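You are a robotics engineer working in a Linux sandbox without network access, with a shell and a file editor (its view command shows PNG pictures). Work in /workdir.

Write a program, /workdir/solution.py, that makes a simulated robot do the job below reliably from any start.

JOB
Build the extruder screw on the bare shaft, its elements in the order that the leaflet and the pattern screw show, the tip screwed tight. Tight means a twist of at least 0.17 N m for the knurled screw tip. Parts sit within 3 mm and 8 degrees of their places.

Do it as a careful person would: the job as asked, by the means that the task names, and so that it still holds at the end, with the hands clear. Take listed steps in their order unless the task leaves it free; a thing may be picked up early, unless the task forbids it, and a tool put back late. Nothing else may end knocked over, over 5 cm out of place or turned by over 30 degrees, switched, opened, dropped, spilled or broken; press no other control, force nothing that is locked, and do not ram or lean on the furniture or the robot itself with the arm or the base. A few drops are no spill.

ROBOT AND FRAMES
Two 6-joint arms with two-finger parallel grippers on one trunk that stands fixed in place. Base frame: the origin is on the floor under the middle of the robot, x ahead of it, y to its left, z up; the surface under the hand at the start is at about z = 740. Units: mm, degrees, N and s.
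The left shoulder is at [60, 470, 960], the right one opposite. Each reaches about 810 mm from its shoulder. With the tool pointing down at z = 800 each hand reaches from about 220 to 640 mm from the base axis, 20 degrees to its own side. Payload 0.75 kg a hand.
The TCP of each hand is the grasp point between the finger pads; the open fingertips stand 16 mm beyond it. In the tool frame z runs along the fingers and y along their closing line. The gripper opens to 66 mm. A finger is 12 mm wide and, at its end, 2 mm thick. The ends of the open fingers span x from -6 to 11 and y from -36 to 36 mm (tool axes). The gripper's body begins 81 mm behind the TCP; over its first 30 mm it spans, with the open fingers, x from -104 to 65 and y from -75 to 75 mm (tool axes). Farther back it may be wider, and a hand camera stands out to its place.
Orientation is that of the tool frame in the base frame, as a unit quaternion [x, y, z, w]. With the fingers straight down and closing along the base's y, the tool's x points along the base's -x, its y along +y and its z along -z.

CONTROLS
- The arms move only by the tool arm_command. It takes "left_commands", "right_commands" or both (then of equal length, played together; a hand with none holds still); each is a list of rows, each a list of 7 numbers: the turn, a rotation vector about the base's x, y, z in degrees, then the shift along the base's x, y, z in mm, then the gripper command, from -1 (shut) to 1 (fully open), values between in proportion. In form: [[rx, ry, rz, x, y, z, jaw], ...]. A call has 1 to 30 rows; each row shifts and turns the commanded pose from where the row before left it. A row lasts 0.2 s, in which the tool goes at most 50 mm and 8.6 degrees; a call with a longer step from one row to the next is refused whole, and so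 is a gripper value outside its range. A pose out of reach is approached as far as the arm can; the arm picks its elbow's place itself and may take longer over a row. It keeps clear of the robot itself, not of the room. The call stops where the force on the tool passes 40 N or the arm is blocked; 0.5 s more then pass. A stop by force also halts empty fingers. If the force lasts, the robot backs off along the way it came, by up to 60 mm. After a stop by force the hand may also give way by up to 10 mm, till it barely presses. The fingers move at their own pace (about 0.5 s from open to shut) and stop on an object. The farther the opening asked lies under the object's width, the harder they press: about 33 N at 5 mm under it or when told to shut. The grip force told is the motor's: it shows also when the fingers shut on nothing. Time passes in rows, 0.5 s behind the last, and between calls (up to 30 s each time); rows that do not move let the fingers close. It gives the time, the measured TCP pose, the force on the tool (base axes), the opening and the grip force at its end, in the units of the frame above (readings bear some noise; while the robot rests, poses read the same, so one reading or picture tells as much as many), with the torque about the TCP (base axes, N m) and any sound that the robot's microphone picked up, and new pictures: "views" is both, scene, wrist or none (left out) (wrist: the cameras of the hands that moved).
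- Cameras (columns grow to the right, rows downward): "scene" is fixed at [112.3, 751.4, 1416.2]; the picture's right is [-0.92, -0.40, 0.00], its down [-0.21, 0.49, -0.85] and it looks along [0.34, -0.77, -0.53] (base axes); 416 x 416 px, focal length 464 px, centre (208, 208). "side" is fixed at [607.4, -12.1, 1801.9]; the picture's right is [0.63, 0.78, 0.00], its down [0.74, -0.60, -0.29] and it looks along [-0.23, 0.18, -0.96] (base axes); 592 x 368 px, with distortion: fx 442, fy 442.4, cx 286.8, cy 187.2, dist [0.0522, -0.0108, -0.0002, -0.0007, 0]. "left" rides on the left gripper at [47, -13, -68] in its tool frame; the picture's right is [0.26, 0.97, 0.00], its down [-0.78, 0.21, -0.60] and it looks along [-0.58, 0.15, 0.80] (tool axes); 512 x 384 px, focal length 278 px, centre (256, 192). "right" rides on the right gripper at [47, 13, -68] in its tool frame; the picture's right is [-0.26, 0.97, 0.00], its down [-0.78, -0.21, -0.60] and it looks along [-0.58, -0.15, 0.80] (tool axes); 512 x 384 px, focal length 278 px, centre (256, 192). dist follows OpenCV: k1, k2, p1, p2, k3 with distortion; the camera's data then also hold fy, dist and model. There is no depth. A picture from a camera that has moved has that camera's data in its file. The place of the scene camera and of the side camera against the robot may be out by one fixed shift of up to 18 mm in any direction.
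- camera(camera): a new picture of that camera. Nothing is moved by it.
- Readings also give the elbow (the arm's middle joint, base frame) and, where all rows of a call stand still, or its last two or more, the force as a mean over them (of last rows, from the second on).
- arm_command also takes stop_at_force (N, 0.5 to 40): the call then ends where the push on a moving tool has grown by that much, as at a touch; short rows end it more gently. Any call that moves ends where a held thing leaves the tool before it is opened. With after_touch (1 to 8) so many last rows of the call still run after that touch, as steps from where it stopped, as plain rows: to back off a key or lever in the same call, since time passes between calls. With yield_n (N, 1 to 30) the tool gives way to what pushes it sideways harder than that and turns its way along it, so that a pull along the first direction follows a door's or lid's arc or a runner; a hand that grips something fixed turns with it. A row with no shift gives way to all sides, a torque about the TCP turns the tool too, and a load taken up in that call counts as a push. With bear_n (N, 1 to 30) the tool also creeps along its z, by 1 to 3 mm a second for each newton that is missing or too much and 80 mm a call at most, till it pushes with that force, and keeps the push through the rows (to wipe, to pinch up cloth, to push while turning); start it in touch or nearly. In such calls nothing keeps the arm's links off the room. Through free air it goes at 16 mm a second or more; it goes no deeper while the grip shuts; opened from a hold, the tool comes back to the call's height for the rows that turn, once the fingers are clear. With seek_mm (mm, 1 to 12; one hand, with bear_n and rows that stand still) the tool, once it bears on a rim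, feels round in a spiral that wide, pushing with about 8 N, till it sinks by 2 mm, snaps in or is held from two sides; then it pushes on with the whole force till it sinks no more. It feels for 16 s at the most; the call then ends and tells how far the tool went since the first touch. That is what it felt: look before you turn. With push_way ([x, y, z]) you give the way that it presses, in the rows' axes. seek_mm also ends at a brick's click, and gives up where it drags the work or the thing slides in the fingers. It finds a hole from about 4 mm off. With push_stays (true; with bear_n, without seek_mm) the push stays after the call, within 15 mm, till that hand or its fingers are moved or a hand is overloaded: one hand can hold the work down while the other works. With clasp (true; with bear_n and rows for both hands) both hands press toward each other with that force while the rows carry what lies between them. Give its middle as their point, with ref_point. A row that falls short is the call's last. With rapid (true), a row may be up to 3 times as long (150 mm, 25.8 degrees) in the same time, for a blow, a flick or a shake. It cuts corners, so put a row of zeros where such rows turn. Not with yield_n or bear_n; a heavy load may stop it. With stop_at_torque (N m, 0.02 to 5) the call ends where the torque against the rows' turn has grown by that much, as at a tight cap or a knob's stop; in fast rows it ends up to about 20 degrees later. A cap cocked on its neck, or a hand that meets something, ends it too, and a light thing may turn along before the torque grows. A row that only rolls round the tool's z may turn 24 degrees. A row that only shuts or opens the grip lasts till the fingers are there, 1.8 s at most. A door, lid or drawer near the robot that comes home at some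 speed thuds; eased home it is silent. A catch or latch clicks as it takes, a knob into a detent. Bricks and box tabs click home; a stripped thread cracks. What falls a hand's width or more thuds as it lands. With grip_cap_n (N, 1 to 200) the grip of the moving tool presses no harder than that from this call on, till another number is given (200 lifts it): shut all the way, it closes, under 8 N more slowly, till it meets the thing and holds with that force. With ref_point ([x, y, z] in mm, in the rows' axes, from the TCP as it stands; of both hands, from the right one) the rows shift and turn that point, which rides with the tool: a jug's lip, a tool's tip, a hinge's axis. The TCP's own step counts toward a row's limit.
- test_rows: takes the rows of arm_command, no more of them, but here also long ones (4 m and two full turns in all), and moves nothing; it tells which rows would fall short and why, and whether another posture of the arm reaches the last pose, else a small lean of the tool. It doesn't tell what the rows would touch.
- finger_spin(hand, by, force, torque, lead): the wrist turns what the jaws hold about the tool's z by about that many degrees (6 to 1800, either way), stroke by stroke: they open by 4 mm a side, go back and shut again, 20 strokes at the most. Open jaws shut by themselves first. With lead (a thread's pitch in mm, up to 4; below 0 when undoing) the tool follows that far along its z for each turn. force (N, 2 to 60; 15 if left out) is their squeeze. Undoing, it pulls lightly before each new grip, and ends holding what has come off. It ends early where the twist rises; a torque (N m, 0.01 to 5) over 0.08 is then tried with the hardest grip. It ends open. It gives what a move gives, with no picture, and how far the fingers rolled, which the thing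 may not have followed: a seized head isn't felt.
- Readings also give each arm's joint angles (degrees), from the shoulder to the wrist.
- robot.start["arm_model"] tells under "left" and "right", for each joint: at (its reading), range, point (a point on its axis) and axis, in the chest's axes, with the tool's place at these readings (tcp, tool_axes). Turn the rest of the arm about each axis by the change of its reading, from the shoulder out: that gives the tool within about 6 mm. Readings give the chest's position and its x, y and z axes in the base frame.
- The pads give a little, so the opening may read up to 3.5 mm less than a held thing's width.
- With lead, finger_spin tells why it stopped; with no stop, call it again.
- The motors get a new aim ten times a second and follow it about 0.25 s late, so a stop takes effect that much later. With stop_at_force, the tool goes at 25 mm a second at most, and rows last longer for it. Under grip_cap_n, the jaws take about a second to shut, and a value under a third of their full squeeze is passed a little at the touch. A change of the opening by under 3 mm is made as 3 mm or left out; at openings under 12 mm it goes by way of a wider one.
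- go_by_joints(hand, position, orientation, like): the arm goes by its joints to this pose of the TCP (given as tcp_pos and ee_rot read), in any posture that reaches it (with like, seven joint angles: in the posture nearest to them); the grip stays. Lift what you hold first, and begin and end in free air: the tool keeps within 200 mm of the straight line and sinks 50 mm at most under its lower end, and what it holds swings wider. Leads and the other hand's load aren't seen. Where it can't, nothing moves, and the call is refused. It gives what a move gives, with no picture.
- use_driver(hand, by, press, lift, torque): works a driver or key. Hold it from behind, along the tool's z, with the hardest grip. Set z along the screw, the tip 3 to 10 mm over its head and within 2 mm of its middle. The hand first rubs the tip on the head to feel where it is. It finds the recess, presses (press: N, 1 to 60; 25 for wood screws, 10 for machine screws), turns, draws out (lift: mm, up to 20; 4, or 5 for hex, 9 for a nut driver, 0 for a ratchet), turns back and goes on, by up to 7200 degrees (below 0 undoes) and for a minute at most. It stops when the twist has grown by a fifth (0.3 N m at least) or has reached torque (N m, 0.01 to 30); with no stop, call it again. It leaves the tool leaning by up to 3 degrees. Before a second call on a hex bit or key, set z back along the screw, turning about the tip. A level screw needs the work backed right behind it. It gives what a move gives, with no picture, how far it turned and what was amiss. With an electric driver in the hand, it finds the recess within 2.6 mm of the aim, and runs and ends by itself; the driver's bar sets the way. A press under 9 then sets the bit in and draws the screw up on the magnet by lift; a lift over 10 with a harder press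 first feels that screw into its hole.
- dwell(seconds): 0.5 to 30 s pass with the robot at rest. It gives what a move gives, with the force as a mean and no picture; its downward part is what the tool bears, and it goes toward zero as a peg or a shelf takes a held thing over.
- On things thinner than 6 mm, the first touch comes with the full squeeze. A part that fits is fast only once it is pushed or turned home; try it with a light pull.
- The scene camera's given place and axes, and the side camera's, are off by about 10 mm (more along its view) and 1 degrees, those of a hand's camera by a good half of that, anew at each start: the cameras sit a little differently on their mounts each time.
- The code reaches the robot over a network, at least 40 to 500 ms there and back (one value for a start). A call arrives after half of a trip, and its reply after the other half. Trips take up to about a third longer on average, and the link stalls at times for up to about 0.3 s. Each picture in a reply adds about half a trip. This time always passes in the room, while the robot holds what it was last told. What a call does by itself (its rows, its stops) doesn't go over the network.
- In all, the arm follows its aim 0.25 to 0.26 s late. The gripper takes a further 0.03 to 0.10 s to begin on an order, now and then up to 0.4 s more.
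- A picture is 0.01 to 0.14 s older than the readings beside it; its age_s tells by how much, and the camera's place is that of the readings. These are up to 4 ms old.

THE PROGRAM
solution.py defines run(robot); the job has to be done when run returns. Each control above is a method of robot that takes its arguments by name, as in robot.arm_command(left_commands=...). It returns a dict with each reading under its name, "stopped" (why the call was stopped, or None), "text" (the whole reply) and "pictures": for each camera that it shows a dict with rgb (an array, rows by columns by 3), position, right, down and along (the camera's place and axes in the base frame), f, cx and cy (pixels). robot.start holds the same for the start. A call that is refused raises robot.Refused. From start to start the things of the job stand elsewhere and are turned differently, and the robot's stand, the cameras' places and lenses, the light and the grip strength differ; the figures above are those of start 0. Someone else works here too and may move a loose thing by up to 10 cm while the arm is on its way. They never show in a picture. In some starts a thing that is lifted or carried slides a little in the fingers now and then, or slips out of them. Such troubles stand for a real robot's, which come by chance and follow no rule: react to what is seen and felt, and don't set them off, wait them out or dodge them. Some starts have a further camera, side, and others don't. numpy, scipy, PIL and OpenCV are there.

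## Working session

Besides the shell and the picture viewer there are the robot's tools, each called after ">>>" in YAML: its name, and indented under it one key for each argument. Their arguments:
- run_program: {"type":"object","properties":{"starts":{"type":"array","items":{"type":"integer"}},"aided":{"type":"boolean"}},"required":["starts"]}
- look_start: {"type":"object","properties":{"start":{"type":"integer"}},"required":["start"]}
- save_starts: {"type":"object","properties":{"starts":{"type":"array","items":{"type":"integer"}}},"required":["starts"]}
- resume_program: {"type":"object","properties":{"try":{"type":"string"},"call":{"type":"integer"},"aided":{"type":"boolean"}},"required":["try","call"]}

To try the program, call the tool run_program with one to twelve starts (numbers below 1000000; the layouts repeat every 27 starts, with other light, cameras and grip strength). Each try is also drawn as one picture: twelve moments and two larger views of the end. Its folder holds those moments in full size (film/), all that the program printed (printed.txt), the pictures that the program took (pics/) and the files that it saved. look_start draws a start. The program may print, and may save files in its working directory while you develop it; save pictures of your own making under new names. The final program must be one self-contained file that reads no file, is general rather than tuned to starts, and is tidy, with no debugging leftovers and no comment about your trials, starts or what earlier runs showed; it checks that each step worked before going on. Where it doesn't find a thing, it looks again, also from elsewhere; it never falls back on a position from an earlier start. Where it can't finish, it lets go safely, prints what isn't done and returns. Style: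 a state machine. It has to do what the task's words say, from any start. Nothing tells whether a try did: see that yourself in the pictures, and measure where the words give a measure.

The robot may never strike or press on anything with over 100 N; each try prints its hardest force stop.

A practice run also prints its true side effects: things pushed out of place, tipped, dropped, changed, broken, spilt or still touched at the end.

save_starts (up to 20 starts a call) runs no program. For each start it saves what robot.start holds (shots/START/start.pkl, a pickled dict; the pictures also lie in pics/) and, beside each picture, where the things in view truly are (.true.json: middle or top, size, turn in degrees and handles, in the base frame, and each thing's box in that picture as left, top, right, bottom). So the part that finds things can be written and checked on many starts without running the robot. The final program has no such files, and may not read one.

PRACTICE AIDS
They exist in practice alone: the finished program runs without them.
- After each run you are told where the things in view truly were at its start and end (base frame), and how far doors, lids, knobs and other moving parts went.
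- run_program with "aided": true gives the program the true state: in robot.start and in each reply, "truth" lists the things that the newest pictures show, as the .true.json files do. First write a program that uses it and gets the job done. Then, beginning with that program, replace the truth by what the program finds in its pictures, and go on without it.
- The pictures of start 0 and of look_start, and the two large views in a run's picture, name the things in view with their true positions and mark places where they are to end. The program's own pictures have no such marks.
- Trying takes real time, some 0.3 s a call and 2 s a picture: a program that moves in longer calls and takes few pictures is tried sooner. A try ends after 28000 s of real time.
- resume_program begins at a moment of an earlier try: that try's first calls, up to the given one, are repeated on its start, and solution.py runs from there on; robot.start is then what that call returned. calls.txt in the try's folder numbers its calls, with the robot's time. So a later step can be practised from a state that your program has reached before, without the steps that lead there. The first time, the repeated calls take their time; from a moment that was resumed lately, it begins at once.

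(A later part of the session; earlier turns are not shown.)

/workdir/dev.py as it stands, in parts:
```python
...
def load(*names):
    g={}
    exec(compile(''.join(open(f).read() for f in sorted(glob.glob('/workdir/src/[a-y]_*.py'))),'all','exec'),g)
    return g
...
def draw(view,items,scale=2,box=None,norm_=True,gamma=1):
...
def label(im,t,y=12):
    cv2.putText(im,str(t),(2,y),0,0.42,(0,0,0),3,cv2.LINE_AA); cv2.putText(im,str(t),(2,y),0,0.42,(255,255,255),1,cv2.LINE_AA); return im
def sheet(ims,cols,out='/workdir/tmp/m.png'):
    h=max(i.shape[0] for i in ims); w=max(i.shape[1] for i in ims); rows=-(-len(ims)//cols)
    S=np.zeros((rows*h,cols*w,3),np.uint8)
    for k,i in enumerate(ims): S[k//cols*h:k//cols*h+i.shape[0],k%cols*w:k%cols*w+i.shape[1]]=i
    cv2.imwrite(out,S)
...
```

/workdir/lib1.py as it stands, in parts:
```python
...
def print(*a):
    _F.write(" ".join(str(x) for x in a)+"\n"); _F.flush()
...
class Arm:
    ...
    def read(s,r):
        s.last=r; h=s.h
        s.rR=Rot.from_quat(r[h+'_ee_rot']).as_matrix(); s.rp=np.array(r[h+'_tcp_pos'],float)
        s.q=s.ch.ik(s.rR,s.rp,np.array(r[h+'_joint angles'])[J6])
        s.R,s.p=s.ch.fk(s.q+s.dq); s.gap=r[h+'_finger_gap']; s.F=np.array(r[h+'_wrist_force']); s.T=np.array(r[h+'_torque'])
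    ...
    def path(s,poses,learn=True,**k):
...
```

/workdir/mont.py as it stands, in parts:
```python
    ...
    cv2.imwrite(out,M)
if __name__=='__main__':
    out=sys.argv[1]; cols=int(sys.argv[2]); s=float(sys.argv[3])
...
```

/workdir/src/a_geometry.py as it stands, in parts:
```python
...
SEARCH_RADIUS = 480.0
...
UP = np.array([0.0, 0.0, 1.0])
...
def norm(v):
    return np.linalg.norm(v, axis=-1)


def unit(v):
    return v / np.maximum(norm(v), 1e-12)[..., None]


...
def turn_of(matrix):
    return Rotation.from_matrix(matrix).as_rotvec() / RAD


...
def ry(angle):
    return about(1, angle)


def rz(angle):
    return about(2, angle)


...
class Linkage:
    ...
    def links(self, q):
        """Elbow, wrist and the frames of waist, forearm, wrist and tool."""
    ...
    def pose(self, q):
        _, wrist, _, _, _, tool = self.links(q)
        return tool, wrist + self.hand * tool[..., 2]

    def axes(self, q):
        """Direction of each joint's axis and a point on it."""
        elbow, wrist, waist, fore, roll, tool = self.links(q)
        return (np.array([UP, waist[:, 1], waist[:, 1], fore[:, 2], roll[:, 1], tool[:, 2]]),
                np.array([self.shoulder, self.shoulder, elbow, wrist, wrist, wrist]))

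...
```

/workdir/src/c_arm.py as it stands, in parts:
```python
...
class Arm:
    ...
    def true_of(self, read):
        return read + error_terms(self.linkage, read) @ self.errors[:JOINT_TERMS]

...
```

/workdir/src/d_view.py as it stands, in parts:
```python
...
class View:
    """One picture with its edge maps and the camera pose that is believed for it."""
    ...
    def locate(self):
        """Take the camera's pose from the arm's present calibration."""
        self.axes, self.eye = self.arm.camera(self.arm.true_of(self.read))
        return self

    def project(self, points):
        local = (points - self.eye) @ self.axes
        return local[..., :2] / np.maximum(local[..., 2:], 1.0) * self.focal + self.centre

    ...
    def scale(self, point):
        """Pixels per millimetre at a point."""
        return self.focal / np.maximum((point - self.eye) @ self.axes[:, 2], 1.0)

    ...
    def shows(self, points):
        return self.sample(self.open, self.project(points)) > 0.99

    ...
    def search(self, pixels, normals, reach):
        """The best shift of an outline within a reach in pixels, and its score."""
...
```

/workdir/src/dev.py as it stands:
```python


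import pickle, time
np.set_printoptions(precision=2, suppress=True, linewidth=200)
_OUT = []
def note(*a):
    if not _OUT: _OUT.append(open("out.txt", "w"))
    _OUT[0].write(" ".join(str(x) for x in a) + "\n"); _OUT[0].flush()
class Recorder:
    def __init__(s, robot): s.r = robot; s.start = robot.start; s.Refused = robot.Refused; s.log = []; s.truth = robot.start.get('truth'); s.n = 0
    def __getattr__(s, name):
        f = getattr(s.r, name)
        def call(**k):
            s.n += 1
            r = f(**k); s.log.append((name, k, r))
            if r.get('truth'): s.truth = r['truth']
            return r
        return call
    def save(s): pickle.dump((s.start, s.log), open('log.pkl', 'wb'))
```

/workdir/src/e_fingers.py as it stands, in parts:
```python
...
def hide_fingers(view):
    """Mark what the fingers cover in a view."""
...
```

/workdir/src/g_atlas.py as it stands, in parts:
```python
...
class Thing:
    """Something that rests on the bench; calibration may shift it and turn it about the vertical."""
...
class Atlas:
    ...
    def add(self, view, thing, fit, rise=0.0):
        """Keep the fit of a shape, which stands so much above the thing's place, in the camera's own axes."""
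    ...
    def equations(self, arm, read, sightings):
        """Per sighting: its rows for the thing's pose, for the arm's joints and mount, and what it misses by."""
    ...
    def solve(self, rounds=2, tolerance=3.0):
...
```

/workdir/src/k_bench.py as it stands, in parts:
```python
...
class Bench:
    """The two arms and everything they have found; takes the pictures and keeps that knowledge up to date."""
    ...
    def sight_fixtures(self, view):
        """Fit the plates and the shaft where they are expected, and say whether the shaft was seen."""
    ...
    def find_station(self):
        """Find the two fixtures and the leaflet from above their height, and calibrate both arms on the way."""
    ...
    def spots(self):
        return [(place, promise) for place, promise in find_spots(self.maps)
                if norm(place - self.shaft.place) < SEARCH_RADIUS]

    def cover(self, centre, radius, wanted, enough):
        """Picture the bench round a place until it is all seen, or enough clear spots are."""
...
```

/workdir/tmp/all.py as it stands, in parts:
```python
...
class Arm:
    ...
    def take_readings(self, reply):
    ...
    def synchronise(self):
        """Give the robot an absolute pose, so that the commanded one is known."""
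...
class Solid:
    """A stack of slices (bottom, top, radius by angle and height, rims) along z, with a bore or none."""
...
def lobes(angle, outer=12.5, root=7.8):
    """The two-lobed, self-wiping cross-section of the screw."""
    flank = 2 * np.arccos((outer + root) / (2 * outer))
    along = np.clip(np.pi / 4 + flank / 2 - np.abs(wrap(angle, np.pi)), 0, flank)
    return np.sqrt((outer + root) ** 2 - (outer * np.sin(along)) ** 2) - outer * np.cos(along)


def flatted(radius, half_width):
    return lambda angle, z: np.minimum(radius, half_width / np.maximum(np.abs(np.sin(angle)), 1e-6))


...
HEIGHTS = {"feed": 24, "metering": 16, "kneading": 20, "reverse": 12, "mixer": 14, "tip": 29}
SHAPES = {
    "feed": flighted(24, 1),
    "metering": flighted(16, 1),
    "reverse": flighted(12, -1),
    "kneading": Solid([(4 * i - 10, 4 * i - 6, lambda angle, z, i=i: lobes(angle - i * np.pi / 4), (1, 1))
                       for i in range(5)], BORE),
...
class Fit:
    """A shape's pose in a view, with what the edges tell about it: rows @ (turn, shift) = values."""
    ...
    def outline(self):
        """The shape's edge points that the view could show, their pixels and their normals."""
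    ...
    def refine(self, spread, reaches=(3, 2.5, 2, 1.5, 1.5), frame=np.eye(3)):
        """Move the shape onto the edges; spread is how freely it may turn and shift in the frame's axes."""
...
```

```bash
cd /workdir
for s in 30 37 48 51; do head -2 runs/023_start$s/out.txt; tail -9 runs/023_start$s/out.txt | tr '\n' ' '; echo; done
cat >> dev.py <<'E'
KIND={'feed element':'feed','metering element':'metering','kneading block':'kneading','reverse element':'reverse','toothed mixer':'mixer','knurled screw tip':'tip'}
class Replay:
    def __init__(s,run):
        s.start,s.log=pickle.load(open(f'/workdir/runs/{run}/log.pkl','rb')); s.n=0; s.truth=s.start.get('truth'); s.Refused=type('Refused',(Exception,),{})
    def __getattr__(s,name):
        if name.startswith('__'): raise AttributeError
        def call(**k):
            n,kk,r=s.log[s.n]; s.n+=1
            assert n==name,(n,name,s.n)
            if r.get('truth'): s.truth=r['truth']
            return r
        return call
E
cat > tmp/k.py <<'E'
from dev import *
import all as A
for run in ['022_start7','023_start30','023_start37','023_start48','023_start51']:
    R=Replay(run); B=Bench(R)
    for a in B.arms: a.synchronise()
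    B.find_station(); B.cover(B.shaft.place,SEARCH_RADIUS,2,12)
    S=B.spots(); rec=[]
    for n,k,r in R.log[R.n:]:
        if 'left_tcp_pos' in r:
            for a in B.arms: a.take_readings(r)
        if n=='camera':
            a=B.arms[k['camera']=='right']; rec.append((a.name,a.read.copy(),a.gap,r['pictures'][a.name],r['truth']))
    for a in B.arms: a.robot=None; a.reply=None
    B.robot=None
    pickle.dump((B,S,rec,R.start['truth']),open(f'tmp/cu_{run}.pkl','wb'))
    print(run,len(rec),B.shaft.place)
E
time ./py tmp/k.py
```

```text
station 60 [390.1   49.81 750.  ] [572.45 -88.96 750.  ] [640.97 128.34 740.  ] [array([ 1.61, -0.02, -0.33, -3.25,  1.35,  1.24,  0.05,  0.16,  0.  ,  0.01,  0.02,  0.09]), array([-0.48, -0.34,  0.4 ,  1.37, -0.84, -4.64, -0.07,  0.23, -0.01, -0.06, -0.06, -0.61])] [7, 9] 16.507250486
24 [0.61 0.6  0.6  0.59 0.58 0.57 0.56 0.54 0.47 0.46 0.4  0.32]
stud True stud True stud True stud True stud True stud True stud True stud True 22.56507108 
station 61 [ 414.89 -134.35  750.  ] [ 443.87 -362.8   750.  ] [ 689.53 -165.57  740.  ] [array([-0.59, -0.26,  0.11,  1.12,  0.45,  2.81,  0.18,  0.01,  0.  ,  0.8 , -0.08, -0.25]), array([ 0.54,  0.19, -0.27, -2.12,  1.29,  2.48,  0.01,  0.15, -0.02, -0.28,  0.21, -0.74])] [7, 7] 14.511930956
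16 [0.68 0.64 0.6  0.6  0.58 0.58 0.54 0.5  0.45 0.45 0.42 0.39 0.16 0.14]
stud True stud True stud True stud True stud True stud True stud True stud True 20.072183906 
station 59 [387.56  47.84 750.  ] [569.69 -93.27 750.  ] [571.88 263.8  740.  ] [array([ 0.17, -0.26, -0.01, -0.99,  0.63,  2.21,  0.11,  0.09, -0.03,  0.17,  0.31, -0.72]), array([ 0.79, -0.06,  0.03, -3.82,  1.33,  3.43, -0.05,  0.19, -0.03,  0.01,  0.36, -0.84])] [7, 9] 17.647845465
16 [0.63 0.62 0.6  0.59 0.58 0.57 0.56 0.52 0.52 0.5  0.47 0.41 0.23]
stud True stud True stud True stud True stud False stud True stud True stud True 21.976769215 
station 58 [435.48  -3.41 750.  ] [ 615.93 -146.94  750.  ] [669.88 150.25 740.  ] [array([-0.06, -0.06, -0.03, -0.98,  0.82,  1.8 ,  0.15,  0.08, -0.03,  0.49,  0.2 , -0.44]), array([-0.27,  0.17, -0.19, -1.56,  3.22, -1.73, -0.05,  0.11, -0.  ,  0.11,  0.03, -0.88])] [7, 9] 18.096624247
16 [0.63 0.63 0.59 0.58 0.58 0.57 0.56 0.55 0.47 0.47 0.41 0.4  0.21 0.2  0.17 0.16 0.16 0.16 0.15 0.14 0.14]
stud True stud True stud True stud True stud False stud True stud True stud True 21.088543137000002 
022_start7 34 [484.46  -0.83 750.  ]
023_start30 34 [390.1   49.81 750.  ]
023_start37 34 [ 414.89 -134.35  750.  ]
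023_start48 34 [387.56  47.84 750.  ]
023_start51 34 [435.48  -3.41 750.  ]
real	1m17.913s
user	1m16.895s
sys	0m0.962s
```

```bash
cd /workdir && cat >> dev.py <<'E'
RUNS=['022_start7','023_start30','023_start37','023_start48','023_start51']
def closeups(run):
    B,S,rec,T0=pickle.load(open(f'/workdir/tmp/cu_{run}.pkl','rb')); V=[]
    for h,read,gap,pic,truth in rec:
        a=B.arms[h=='right']; a.read=read; a.gap=gap; v=View(pic,a).locate(); hide_fingers(v); v.truth=[t for t in truth if t['name'] in KIND]; V.append(v)
    return B,S,V
def true_axes(t):
    if t['tilt']>45: return rz(t['yaw'])@ry(90)
    return rz(t['yaw'])
def aimed(v):
    tool=v.arm.linkage.pose(v.arm.true_of(v.read))[0]; s=tool@unit(np.array([-0.28,0.1*v.arm.side,0.96]))
    p=v.eye+s*(750-v.eye[2])/s[2]
    return min(v.truth,key=lambda t:norm(np.array(t['centre'])-p))
def crop(v,f,size=200,dots=True,mm=24):
    c=v.project(f.place); r=mm*v.scale(f.place)
    return draw(v,[(f.outline()[1],0)] if dots else [],size/(2*r),(c[0]-r,c[1]-r,c[0]+r,c[1]+r))[:size-1,:size-1].copy()
E
cat > tmp/k.py <<'E'
from dev import *
B,S,V=closeups('022_start7'); ims=[]
for v in V[:24]:
    t=aimed(v); k=KIND[t['name']]
    f=Fit(v,SHAPES[k],true_axes(t),t['centre']).search(18).refine([1,1,3,3,3,3])
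    print(k,v.arm.name,f.place-t['centre'],round(f.score,2),turn_of(f.axes@true_axes(t).T),round(v.scale(f.place),2))
    ims+=[label(crop(v,f,dots=False),k),label(crop(v,f),round(f.score,2))]
sheet(ims,8)
E
time ./py tmp/k.py
```

```text
feed right [-7.45 -1.55  3.56] 0.59 [ 0.65 -0.57  1.15] 2.12
kneading right [-6.32 -1.86  2.35] 0.5 [ 0.48 -0.31 -0.31] 2.03
mixer right [-7.16 -1.12  3.31] 0.47 [ 0.28 -0.39 -0.35] 1.99
reverse right [-8.39 -1.35  3.78] 0.53 [ 0.47 -0.5   0.04] 2.01
metering right [-6.51 -3.65  4.78] 0.63 [0.82 0.21 0.03] 2.05
metering right [-6.48 -3.83  4.9 ] 0.65 [ 0.55  0.05 -0.08] 2.02
kneading right [-7.84 -2.83  3.53] 0.52 [0.84 0.01 0.89] 2.01
feed left [-7.42  1.67  3.76] 0.56 [-0.25 -0.99  1.53] 2.18
metering left [-7.65  2.85  4.44] 0.62 [-0.67 -0.34 -0.58] 2.0
tip left [-4.73  0.68  1.13] 0.47 [0.15 0.12 2.19] 2.07
metering left [-8.53  1.25  5.68] 0.52 [ 0.1  -0.18 -0.58] 2.0
feed left [-6.56 -0.02  3.16] 0.42 [ 0.42 -0.19  1.52] 1.94
feed left [-6.46 -0.2   3.33] 0.37 [0.63 0.31 1.89] 2.45
metering left [-5.27  1.89  3.79] 0.51 [-0.32 -0.17 -1.39] 2.53
tip left [-3.56  0.31  1.98] 0.23 [-0.22 -0.17  0.04] 2.47
metering left [-4.44  0.9   6.86] 0.69 [-0.21  0.38 -0.09] 2.04
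feed left [-4.14  1.57  6.6 ] 0.62 [-0.22  0.13  0.09] 2.58
kneading left [-4.7  -1.28  3.45] 0.53 [0.22 0.47 0.98] 2.52
metering left [-4.2   1.58  5.55] 0.75 [-1.14 -0.26 -0.57] 2.06
metering left [-4.53  0.18  6.23] 0.74 [-0.21  0.26  0.7 ] 2.01
reverse right [-6.06 -1.64  6.53] 0.64 [-0.01 -0.04  0.47] 2.17
mixer right [-4.74 -0.72  5.17] 0.51 [-0.18 -0.42 -0.12] 2.05
kneading right [-3.82 -1.85  6.61] 0.53 [ 0.29  0.36 -0.03] 1.99
feed right [-4.2  -2.86  6.88] 0.7 [0.32 0.25 0.29] 2.08
real	0m3.594s
user	0m2.790s
sys	0m0.754s
```

View /workdir/tmp/m.png

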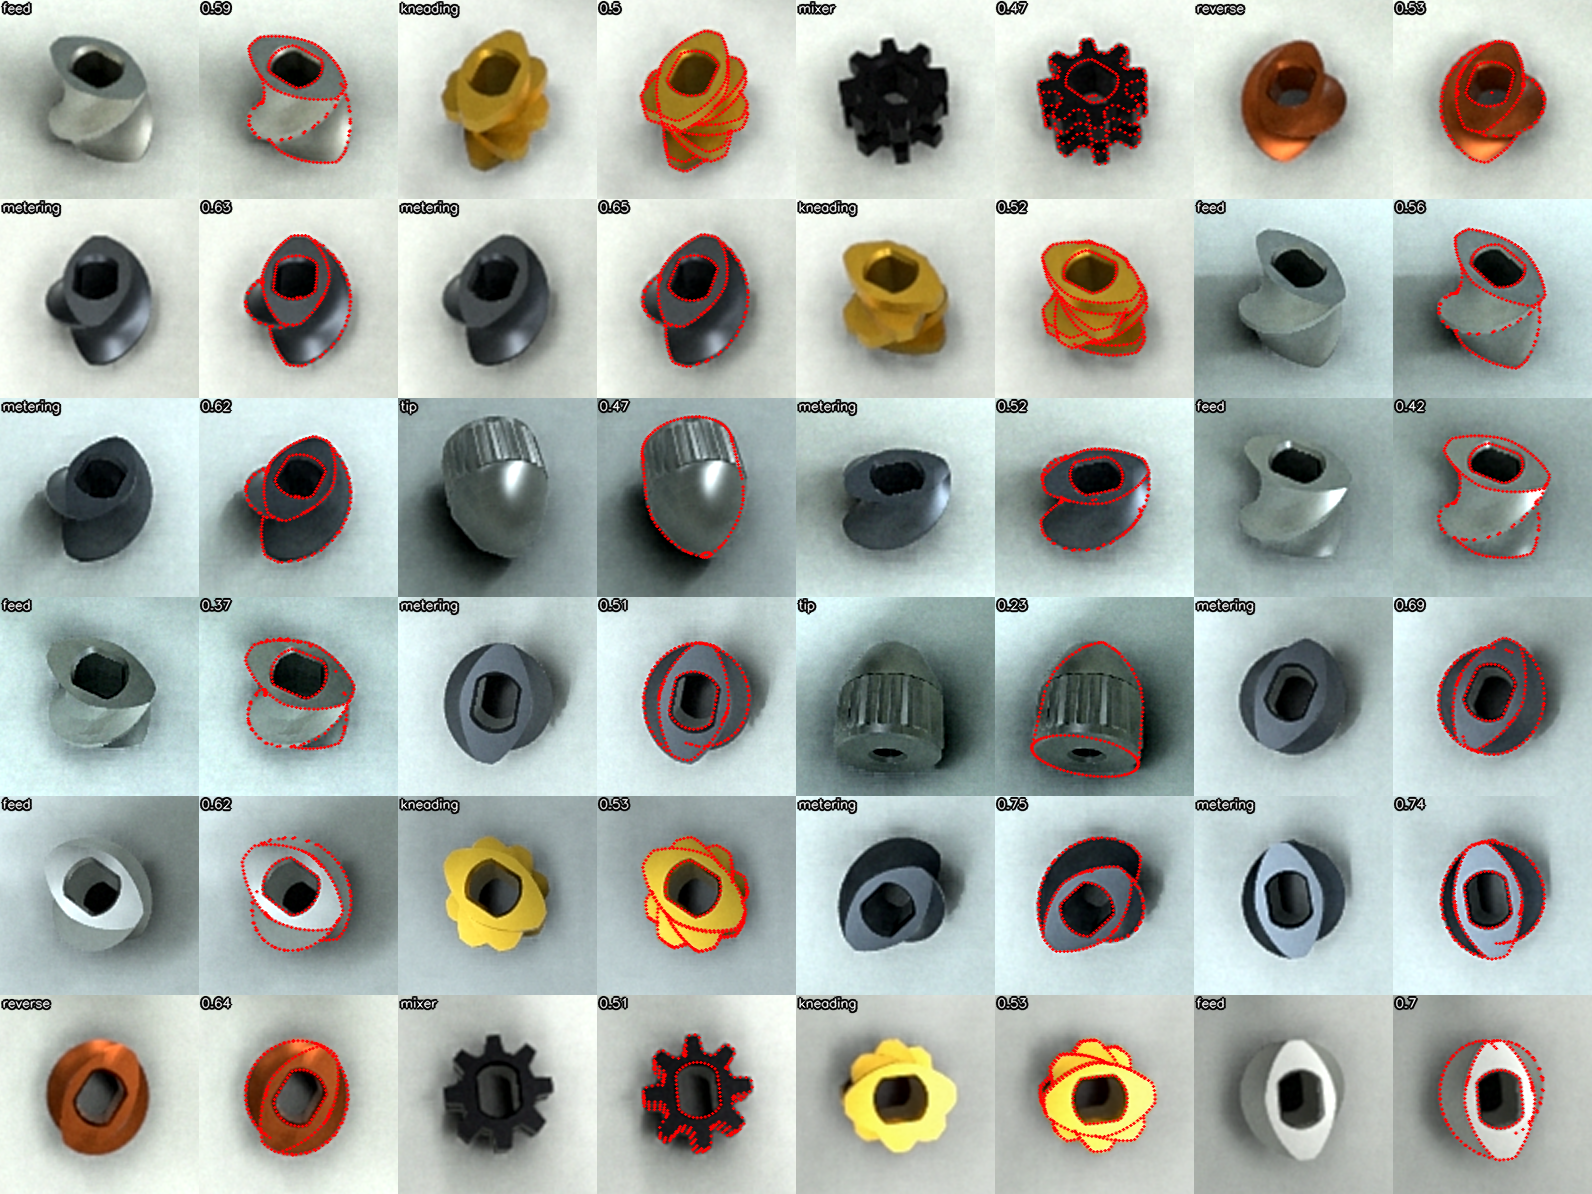

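```bash
cd /workdir && cat > tmp/k.py <<'E'
from dev import *
ims=[]
for run in RUNS:
  B,S,V=closeups(run)
  for v in V[:24]:
    t=aimed(v); k=KIND[t['name']]
    if k!='tip': continue
    f=Fit(v,SHAPES[k],true_axes(t),t['centre']).search(18).refine([1,1,3,3,3,3])
    print(k,v.arm.name,f.place-t['centre'],round(f.score,2),turn_of(f.axes@true_axes(t).T),round(v.scale(f.place),2))
    ims+=[label(crop(v,f,300,dots=False),k),label(crop(v,f,300),round(f.score,2))]
sheet(ims,4)
E
time ./py tmp/k.py
```

```text
tip left [-4.73  0.68  1.13] 0.47 [0.15 0.12 2.19] 2.07
tip left [-3.56  0.31  1.98] 0.23 [-0.22 -0.17  0.04] 2.47
tip right [ 1.09 -0.13  3.46] 0.53 [-0.29  0.59  2.54] 2.06
tip right [ 1.69  0.91 -0.01] 0.41 [ 0.11 -0.23  2.64] 2.67
tip right [4.09 1.88 1.4 ] 0.31 [0.27 0.13 1.44] 1.92
tip right [-1.63 -0.54  2.27] 0.39 [-0.06 -0.03 -1.7 ] 2.09
tip left [-3.28 -0.57  2.88] 0.47 [0.21 0.07 2.6 ] 1.66
tip left [-2.88 -0.59  2.95] 0.49 [0.21 0.07 2.16] 1.56
tip right [-7.12 -0.41  1.79] 0.45 [ 0.    0.   -1.28] 1.96
tip right [-8.33 -1.31 -0.51] 0.34 [0.08 1.09 2.87] 2.47
real	0m2.448s
user	0m1.938s
sys	0m0.476s
```

View /workdir/tmp/m.png

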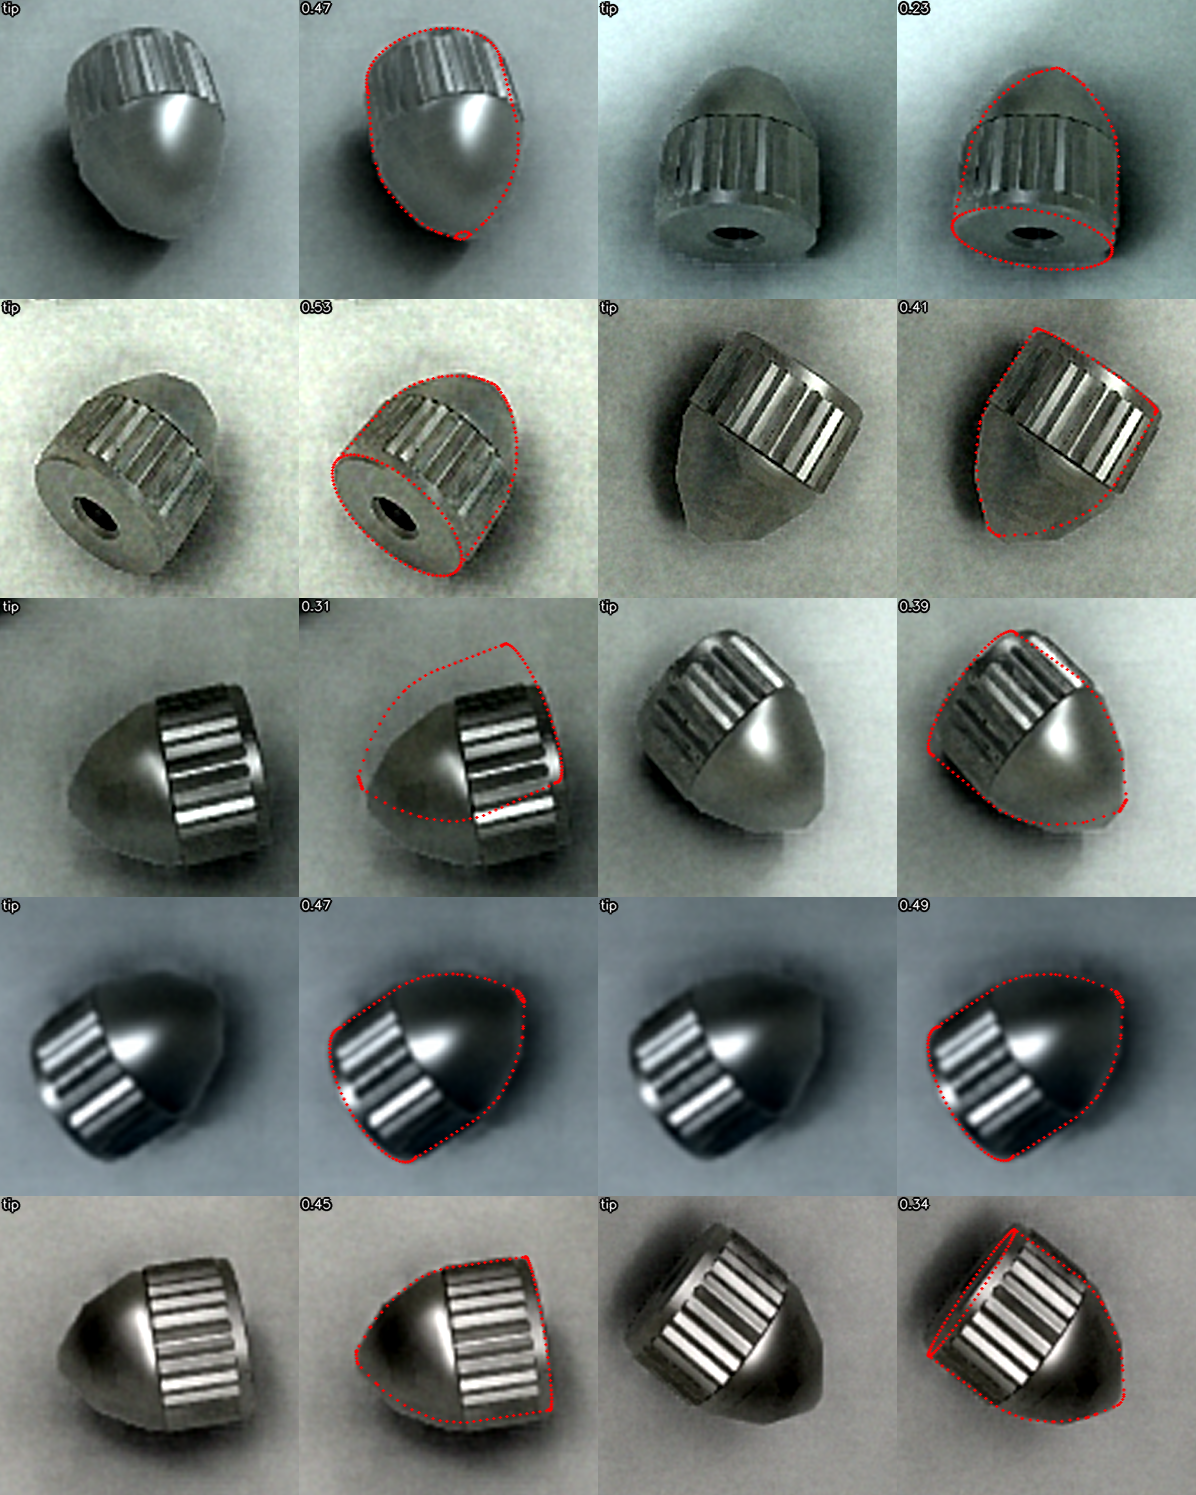

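```bash
cd /workdir && cat > tmp/k.py <<'E'
# gather sightings with truth for supervised calibration study
from dev import *
out={}
for run in RUNS:
  B,S,V=closeups(run); at=B.atlas; things={}
  for v in V:
    for t in v.truth:
        k=KIND[t['name']]; c=np.array(t['centre'])
        if k=='tip' or norm(c-v.eye)>300 or not v.shows(c): continue
        f=Fit(v,SHAPES[k],true_axes(t),c).search(16).refine([1,1,3,3,3,4])
        if f.score>0.42 and f.seen>0.9:
            th=things.setdefault(tuple(c),Thing(k,true_axes(t),c)); at.add(v,th,f)
    B.sight_fixtures(v); v.maps=None
  print(run,len(at.views),sum(len(s) for _,_,s in at.views))
  out[run]=B; B.maps=[]
pickle.dump(out,open('tmp/sup.pkl','wb'))
E
time ./py tmp/k.py
cat > tmp/k2.py <<'E'
from dev import *
from scipy.optimize import least_squares
D=pickle.load(open('tmp/sup.pkl','rb'))
def torques(L,q):
    elbow,wrist,waist,fore,roll,tool=L.links(q); ax,pv=L.axes(q)
    pts=[((L.shoulder+elbow)/2+ (elbow-L.shoulder)*0.2,0.8,1),((elbow+wrist)/2,0.6,3),(wrist+tool@[-15,0,85],0.9,5)]
    return np.array([sum(m*9.81e-3*ax[j]@np.cross(p-pv[j],-UP) for p,m,l in pts if l>=j) for j in range(6)])
def study(run,mode,scale):
    B=D[run]; at=B.atlas
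    n=12+6
    def res(x,show=False):
        r=[];info=[]
        for arm,read,ss in at.views:
            i=B.arms.index(arm); e=x[i*n:(i+1)*n]
            q=read+e[:6]+e[12:18]*torques(arm.linkage,read)
            arm.errors=np.r_[q-read,e[6:12]]
            ss2=[]
            for th,rise,sa,sp,rows,vals in ss:
                if th.kind=='plate':
                    j=B.plates.index(th); p=x[2*n+3*j:2*n+3*j+3]; th2=Thing('plate',rz(p[0])@th.axes,th.place+[p[1],p[2],0]); s=scale[0] if rise==0 else scale[2]
                else: th2=th; s=scale[1]
                ss2.append((th2,rise,sa,sp*s,rows,vals))
            rows,eff,miss=at.equations(arm,read,ss2); sh=eff.reshape(-1,12)*at.SHAKE
            Lc=np.linalg.cholesky(np.eye(len(sh))+sh@sh.T); w=np.linalg.solve(Lc,miss.ravel()); r.append(w)
        sp=np.r_[1.5,1.2,1.2,4,2,4,[.2]*3,[.6]*3,mode]
        r=np.concatenate(r); r=r/np.sqrt(np.sqrt(1+(r/3)**2))
        return np.r_[r,x[:n]/sp,x[n:2*n]/sp]
    x0=np.zeros(2*n+6)
    s=least_squares(res,x0,max_nfev=4,method='lm' if 0 else 'trf',diff_step=None,x_scale=1.0)
    return 2*s.cost,s.x,len(s.fun),B.shaft.place[:2]+s.x[2*n+3*B.plates.index(B.shaft)+1:][:2]
if __name__=='__main__':
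  for run in RUNS:
    for mode in ([1e-3]*6,[1e-3,1,1,2,2,2]):
        c,x,m,sp=study(run,mode,(1,1,1)); print(run,round(c),m,sp); print('  ',x[:18]); print('  ',x[18:36])
E
time ./py tmp/k2.py
```

```text
022_start7 46 99
023_start30 53 125
023_start37 46 101
023_start48 48 125
023_start51 46 87
022_start7 858 630 [486.54  -0.79]
   [ 0.32  0.51 -0.97 -0.13  2.06  0.14  0.13  0.05  0.11 -0.28 -0.11 -0.02  0.   -0.   -0.    0.    0.    0.  ]
   [ 1.06  1.26 -1.87 -4.12  2.48  0.06 -0.07  0.2   0.15 -0.05 -0.32  0.11  0.   -0.   -0.    0.    0.    0.  ]
022_start7 828 630 [486.58  -0.71]
   [ 0.33  0.72 -0.75 -0.14  2.    0.15  0.11  0.06  0.11 -0.35 -0.09 -0.03 -0.   -0.03 -0.08  0.07  0.61  0.  ]
   [ 1.06  1.37 -1.13 -4.12  2.64  0.07 -0.08  0.17  0.16 -0.03 -0.34  0.07 -0.    0.01 -0.32  0.26  0.6   0.03]
023_start30 762 786 [389.92  50.03]
   [ 1.35  0.11 -0.58 -3.13  1.52  1.45  0.07  0.31  0.17 -0.53  0.17  0.08 -0.   -0.   -0.    0.   -0.    0.  ]
   [-0.39 -0.28  0.52  1.37 -0.94 -3.9  -0.17  0.31 -0.42 -0.24 -0.36 -0.43 -0.   -0.   -0.    0.   -0.    0.  ]
023_start30 737 786 [389.94  50.04]
   [ 1.36  0.53 -0.69 -3.14  1.53  1.44  0.05  0.28  0.2  -0.56  0.12  0.04  0.   -0.05  0.03  0.05 -0.15  0.01]
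   [-0.39 -0.08  0.68  1.39 -0.79 -3.82 -0.15  0.3  -0.46 -0.16 -0.36 -0.37 -0.   -0.03 -0.07  0.36 -0.35  0.05]
023_start37 569 642 [ 417.04 -133.9 ]
   [-0.35  0.06 -0.34  1.04  0.61  2.88  0.14 -0.04  0.12  1.13  0.12  0.01  0.    0.   -0.    0.   -0.   -0.  ]
   [ 0.44  0.58 -0.83 -2.16  1.37  2.36 -0.06  0.18  0.15 -0.58 -0.36  0.24  0.   -0.   -0.   -0.    0.    0.  ]
023_start37 534 642 [ 417.14 -133.79]
   [-0.34  0.01 -0.2   1.03  0.62  2.84  0.13 -0.    0.19  1.04  0.1   0.04 -0.    0.   -0.05  0.24  0.13 -0.01]
   [ 0.43  1.06 -0.63 -2.15  1.5   2.28 -0.07  0.13  0.23 -0.41 -0.4  -0.06 -0.   -0.04 -0.13 -0.16  0.22  0.07]
023_start48 866 786 [389.49  48.8 ]
   [ 0.47 -0.07 -0.14 -1.07  0.65  2.12  0.13  0.19  0.38 -0.05  0.86 -0.1  -0.    0.   -0.    0.   -0.   -0.  ]
   [ 0.58 -0.11  0.1  -3.62  1.1   2.26 -0.03  0.19  0.73 -0.04  0.07 -0.25 -0.   -0.   -0.   -0.    0.    0.  ]
023_start48 855 786 [389.5   48.83]
   [ 0.47 -0.14  0.05 -1.07  0.68  2.13  0.13  0.18  0.37 -0.05  0.89 -0.08  0.    0.01 -0.07  0.1   0.09 -0.  ]
   [ 0.57  0.12  0.02 -3.59  1.07  2.25 -0.04  0.23  0.7  -0.1   0.11 -0.23  0.   -0.03  0.    0.01  0.23  0.01]
023_start51 979 558 [437.31  -1.82]
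   [ 0.48  0.12 -0.25 -1.19  0.9   1.52  0.04  0.01  0.39 -0.38 -0.01  0.41  0.    0.   -0.   -0.   -0.   -0.  ]
   [-0.3   1.18 -1.69 -1.51  3.63 -1.22 -0.07  0.37 -0.36 -0.43  0.11 -0.3  -0.   -0.   -0.    0.    0.    0.  ]
023_start51 927 558 [437.25  -1.97]
   [ 0.46 -0.02 -0.03 -1.17  0.87  1.52  0.05 -0.01  0.4  -0.31 -0.02  0.29  0.    0.02 -0.06 -0.55  0.03  0.  ]
   [-0.28  1.71 -1.8  -1.5   3.45 -1.28 -0.11  0.35 -0.34 -0.41 -0.05 -0.26  0.   -0.11  0.08  0.24  0.76  0.02]
real	0m15.980s
user	0m14.973s
sys	0m0.978s

real	1m3.959s
user	1m3.840s
sys	0m0.068s
```

```bash
cd /workdir && cat > tmp/k2.py <<'E'
from dev import *
import copy
from scipy.optimize import least_squares
D=pickle.load(open('tmp/sup.pkl','rb'))
kinds=['plate','stud','feed','metering','kneading','reverse','mixer']
def study(run,extra):
    B=D[run]; at=B.atlas
    n=12+6; L0=[copy.deepcopy(a.linkage) for a in B.arms]
    def res(x,show=False):
        r=[]
        for i,arm in enumerate(B.arms):
            e=x[i*n:(i+1)*n]; arm.errors=e[:12].copy(); L=arm.linkage
            L.shoulder=L0[i].shoulder+e[12:15]; L.upper=L0[i].upper*(1+e[15]/300); L.fore=L0[i].fore+e[16]; L.hand=L0[i].hand+e[17]
        for arm,read,ss in at.views:
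            ss2=[]
            for th,rise,sa,sp,rows,vals in ss:
                k=th.kind if rise==0 else 'stud'
                s=1+x[2*n+6+kinds.index(k)]/100
                if th.kind=='plate':
                    j=B.plates.index(th); p=x[2*n+3*j:2*n+3*j+3]; th2=Thing('plate',rz(p[0])@th.axes,th.place+[p[1],p[2],0])
                    if rise: rise=rise+x[-1]
                else: th2=th
                ss2.append((th2,rise,sa,sp*s,rows,vals))
            rows,eff,miss=at.equations(arm,read,ss2); sh=eff.reshape(-1,12)*at.SHAKE
            Lc=np.linalg.cholesky(np.eye(len(sh))+sh@sh.T); w=np.linalg.solve(Lc,miss.ravel()); r.append(w)
        sp=np.r_[1.5,1.2,1.2,4,2,4,[.2]*3,[.6]*3,extra]
        r=np.concatenate(r); r=r/np.sqrt(np.sqrt(1+(r/3)**2))
        return np.r_[r,x[:n]/sp,x[n:2*n]/sp,x[2*n+6:]/5]
    x0=np.zeros(2*n+6+8)
    s=least_squares(res,x0,max_nfev=4)
    for a,L in zip(B.arms,L0): a.linkage=L
    return 2*s.cost,s.x,len(s.fun),B.shaft.place[:2]+s.x[2*n+3*B.plates.index(B.shaft)+1:][:2]
if __name__=='__main__':
  print(kinds,'rise')
  for run in RUNS:
    for mode in ([1e-3]*6,[3,3,3,3,3,3]):
        c,x,m,sp=study(run,mode); print(run,round(c),m,sp,x[42:]); print('  ',x[:18]); print('  ',x[18:36])
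E
time ./py tmp/k2.py
```

```text
['plate', 'stud', 'feed', 'metering', 'kneading', 'reverse', 'mixer'] rise
022_start7 807 638 [486.48  -0.84] [-0.72 -0.33  0.34  0.78  0.1   0.13  0.1  -0.73]
   [ 0.32  0.49 -0.93 -0.14  2.02  0.13  0.13  0.08  0.12 -0.35 -0.11 -0.02  0.   -0.    0.    0.    0.   -0.  ]
   [ 1.04  1.23 -1.79 -4.07  2.4   0.03 -0.06  0.22  0.14 -0.11 -0.31  0.16  0.    0.    0.    0.    0.    0.  ]
022_start7 706 638 [486.58  -0.83] [-0.69 -0.34  0.32  0.73  0.11  0.11  0.09 -0.52]
   [ 0.26  0.31 -0.64 -0.14  2.    0.11  0.13  0.1   0.12 -0.4  -0.09 -0.01  1.    0.13 -0.09  0.42  0.31 -0.01]
   [ 1.01  0.93 -1.3  -4.05  2.35 -0.01 -0.06  0.23  0.12 -0.22 -0.3   0.1   0.58  0.79 -0.06  0.78  0.87  0.12]
023_start30 653 794 [390.02  50.03] [-0.35 -0.47  1.09  1.53  0.61  0.72  0.42 -0.54]
   [ 1.33  0.1  -0.55 -3.08  1.49  1.26  0.08  0.3   0.29 -0.46  0.19  0.05  0.    0.   -0.   -0.    0.    0.  ]
   [-0.36 -0.25  0.47  1.29 -0.93 -3.46 -0.15  0.27 -0.74 -0.01 -0.39 -0.29 -0.   -0.    0.   -0.    0.   -0.  ]
023_start30 619 794 [390.04  50.04] [-0.33 -0.42  1.    1.42  0.56  0.65  0.37 -0.52]
   [ 1.2  -0.   -0.43 -3.08  1.47  1.15  0.11  0.27  0.28 -0.44  0.22  0.06  1.27  0.63  0.03 -0.26  0.21  0.07]
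   [-0.31 -0.18  0.38  1.26 -0.91 -3.34 -0.16  0.26 -0.79 -0.01 -0.36 -0.22  0.05 -0.46  0.04 -0.02  0.1  -0.28]
023_start37 473 650 [ 416.69 -134.09] [-0.62 -0.81  1.32  1.63  0.44  0.63  0.48 -1.28]
   [-0.42  0.04 -0.17  1.08  0.45  2.47  0.14  0.02  0.38  0.6   0.05  0.14  0.   -0.    0.    0.    0.    0.  ]
   [ 0.42  0.55 -0.78 -2.12  1.36  2.15 -0.06  0.18  0.33 -0.57 -0.05  0.2   0.    0.    0.    0.    0.    0.  ]
023_start37 395 650 [ 416.86 -134.04] [-0.58 -0.67  1.12  1.33  0.35  0.52  0.39 -0.97]
   [-0.42 -0.09  0.01  1.09  0.43  2.38  0.12  0.03  0.48  0.43  0.    0.09  0.19 -0.16  0.14  0.34  0.28  0.12]
   [ 0.48  0.29 -0.35 -2.15  1.39  2.17 -0.05  0.12  0.42 -0.36  0.04  0.19  1.44  0.6   0.    0.61  0.78  0.26]
023_start48 789 794 [389.46  48.69] [-0.91 -0.45  0.57  0.57  0.17  0.12  0.04 -0.99]
   [ 0.47 -0.06 -0.14 -1.07  0.64  2.09  0.12  0.18  0.42 -0.02  0.85 -0.1   0.    0.    0.    0.    0.   -0.  ]
   [ 0.5  -0.04  0.16 -3.51  1.02  2.09  0.02  0.2   0.75 -0.03  0.07 -0.19 -0.    0.    0.    0.    0.   -0.  ]
023_start48 766 794 [389.51  48.67] [-0.91 -0.45  0.57  0.57  0.17  0.12  0.04 -0.91]
   [ 0.4  -0.07 -0.07 -1.07  0.62  2.02  0.11  0.17  0.44 -0.    0.76 -0.    0.69  0.28  0.26  0.21  0.02 -0.  ]
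   [ 0.46 -0.01  0.22 -3.5   1.01  2.06  0.03  0.22  0.74 -0.02  0.09 -0.17 -0.16  0.3   0.25  0.31  0.32 -0.2 ]
023_start51 928 566 [437.26  -2.01] [-0.67 -0.55  0.75  0.86  0.37  0.27  0.23 -0.84]
   [ 0.47  0.12 -0.21 -1.2   0.85  1.5   0.02 -0.    0.44 -0.34 -0.02  0.41  0.    0.    0.    0.    0.    0.  ]
   [-0.29  1.17 -1.62 -1.5   3.58 -1.19 -0.07  0.36 -0.4  -0.39  0.12 -0.21  0.    0.    0.    0.    0.   -0.  ]
023_start51 852 566 [437.33  -2.1 ] [-0.65 -0.5   0.69  0.74  0.32  0.24  0.19 -0.59]
   [ 0.41  0.05 -0.09 -1.2   0.82  1.44  0.03 -0.    0.46 -0.35  0.01  0.28  0.54  0.32  0.08  0.32  0.11  0.34]
   [-0.22  0.99 -1.24 -1.51  3.56 -1.14 -0.08  0.33 -0.42 -0.32  0.12 -0.15  1.46  0.14  0.02  0.83  0.63 -0.18]
real	0m47.288s
user	0m47.166s
sys	0m0.039s
```

```bash
cd /workdir && cat > tmp/k.py <<'E'
from dev import *
import all as A
sys.path.insert(0,'tmp'); import k2
k2.D=pickle.load(open('tmp/sup.pkl','rb'))
E={}
for run in RUNS:
    c,x,m,sp=k2.study(run,[1e-3]*6); E[run]=(x[:12],x[18:30],sp)
pickle.dump(E,open('tmp/superr.pkl','wb'))
E
./py tmp/k.py
cat >> dev.py <<'E'
def supervised(run):
    B,S,V=closeups(run); E=pickle.load(open('/workdir/tmp/superr.pkl','rb'))[run]
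    for a,e in zip(B.arms,E): a.errors=e.copy()
    B.shaft.place[:2]=E[2]
    for v in V: v.locate()
    return B,S,V
E
cat > tmp/k.py <<'E'
from dev import *
import all as A
data=[]
for run in RUNS:
  B,S,V=supervised(run)
  for v in V[:24]:
    t=aimed(v); k=KIND[t['name']]
    if k=='tip': continue
    f=Fit(v,SHAPES[k],true_axes(t),t['centre']).search(4).refine([.5,.5,2,2,2,.5]); v.maps=None
    if f.score>0.35: data.append((k,v,f.axes,f.place,np.array(t['centre'])))
def build(k,outer,root,R,flat,ch):
    bore=lambda a,z: flatted(R+ch,flat+ch)(a,z)-0.6
    if k in('feed','metering','reverse'):
        h=HEIGHTS[k]; hand=-1 if k=='reverse' else 1
        return Solid([(-h/2,h/2,lambda a,z: lobes(a-hand*np.pi*(z/h+.5),outer,root),(1,1))],bore,rise=h/14)
    if k=='kneading': return Solid([(4*i-10,4*i-6,lambda a,z,i=i: lobes(a-i*np.pi/4,outer,root),(1,1)) for i in range(5)],bore)
def ev(k,p):
    sh=build(k,*p); s=[];dz=[]
    for kk,v,ax,pl,c in data:
        if kk==k:
            f=Fit(v,sh,ax,pl).refine([.5,.5,2,2,2,4],(2,1.5,1.5)); s.append(f.score); dz.append(f.place[2]-c[2])
    return np.mean(s),np.mean(dz),np.std(dz)
for k in ('feed','metering','kneading','reverse'):
    p=np.array([12.5,7.8,5.5,4.3,0.6]); print(k,np.array(ev(k,p)))
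    for i,d in ((1,.2),(2,.2),(3,.2)):
        for s in (-2,-1,1,2):
            q=p.copy(); q[i]+=s*d; print('  ',q,np.round(ev(k,q),3).tolist())
E
time ./py tmp/k.py
```

```text
feed [0.55 3.19 1.04]
   [12.5  7.4  5.5  4.3  0.6] [0.51, 4.238, 1.254]
   [12.5  7.6  5.5  4.3  0.6] [0.541, 3.845, 1.109]
   [12.5  8.   5.5  4.3  0.6] [0.535, 2.267, 1.013]
   [12.5  8.2  5.5  4.3  0.6] [0.499, 1.435, 0.993]
   [12.5  7.8  5.1  4.3  0.6] [0.52, 2.966, 1.031]
   [12.5  7.8  5.3  4.3  0.6] [0.536, 3.098, 1.055]
   [12.5  7.8  5.7  4.3  0.6] [0.557, 3.172, 0.987]
   [12.5  7.8  5.9  4.3  0.6] [0.544, 3.011, 0.974]
   [12.5  7.8  5.5  3.9  0.6] [0.53, 3.111, 1.102]
   [12.5  7.8  5.5  4.1  0.6] [0.541, 3.147, 1.1]
   [12.5  7.8  5.5  4.5  0.6] [0.551, 3.18, 1.04]
   [12.5  7.8  5.5  4.7  0.6] [0.542, 3.096, 1.056]
metering [0.64 3.78 1.11]
   [12.5  7.4  5.5  4.3  0.6] [0.598, 4.673, 0.983]
   [12.5  7.6  5.5  4.3  0.6] [0.629, 4.312, 1.075]
   [12.5  8.   5.5  4.3  0.6] [0.635, 3.149, 1.086]
   [12.5  8.2  5.5  4.3  0.6] [0.615, 2.671, 1.078]
   [12.5  7.8  5.1  4.3  0.6] [0.604, 3.721, 1.036]
   [12.5  7.8  5.3  4.3  0.6] [0.623, 3.77, 1.078]
   [12.5  7.8  5.7  4.3  0.6] [0.645, 3.696, 1.105]
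   [12.5  7.8  5.9  4.3  0.6] [0.638, 3.586, 1.068]
   [12.5  7.8  5.5  3.9  0.6] [0.617, 3.749, 1.012]
   [12.5  7.8  5.5  4.1  0.6] [0.629, 3.782, 1.076]
   [12.5  7.8  5.5  4.5  0.6] [0.639, 3.73, 1.061]
   [12.5  7.8  5.5  4.7  0.6] [0.631, 3.646, 1.03]
kneading [0.54 2.02 1.27]
   [12.5  7.4  5.5  4.3  0.6] [0.509, 3.338, 1.29]
   [12.5  7.6  5.5  4.3  0.6] [0.529, 2.7, 1.284]
   [12.5  8.   5.5  4.3  0.6] [0.528, 1.235, 1.185]
   [12.5  8.2  5.5  4.3  0.6] [0.503, 0.519, 1.11]
   [12.5  7.8  5.1  4.3  0.6] [0.521, 1.825, 1.341]
   [12.5  7.8  5.3  4.3  0.6] [0.527, 1.936, 1.31]
   [12.5  7.8  5.7  4.3  0.6] [0.542, 1.992, 1.214]
   [12.5  7.8  5.9  4.3  0.6] [0.54, 1.848, 1.2]
   [12.5  7.8  5.5  3.9  0.6] [0.523, 1.923, 1.301]
   [12.5  7.8  5.5  4.1  0.6] [0.528, 1.99, 1.297]
   [12.5  7.8  5.5  4.5  0.6] [0.538, 1.997, 1.259]
   [12.5  7.8  5.5  4.7  0.6] [0.534, 1.929, 1.257]
reverse [0.65 3.37 1.49]
   [12.5  7.4  5.5  4.3  0.6] [0.617, 3.95, 1.57]
   [12.5  7.6  5.5  4.3  0.6] [0.644, 3.675, 1.635]
   [12.5  8.   5.5  4.3  0.6] [0.652, 3.014, 1.417]
   [12.5  8.2  5.5  4.3  0.6] [0.634, 2.694, 1.333]
   [12.5  7.8  5.1  4.3  0.6] [0.632, 3.34, 1.377]
   [12.5  7.8  5.3  4.3  0.6] [0.643, 3.444, 1.308]
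   [12.5  7.8  5.7  4.3  0.6] [0.671, 3.402, 1.447]
   [12.5  7.8  5.9  4.3  0.6] [0.666, 3.308, 1.293]
   [12.5  7.8  5.5  3.9  0.6] [0.637, 3.324, 1.437]
   [12.5  7.8  5.5  4.1  0.6] [0.644, 3.349, 1.453]
   [12.5  7.8  5.5  4.5  0.6] [0.657, 3.348, 1.487]
   [12.5  7.8  5.5  4.7  0.6] [0.653, 3.295, 1.455]
real	0m16.905s
user	0m15.360s
sys	0m1.496s
```

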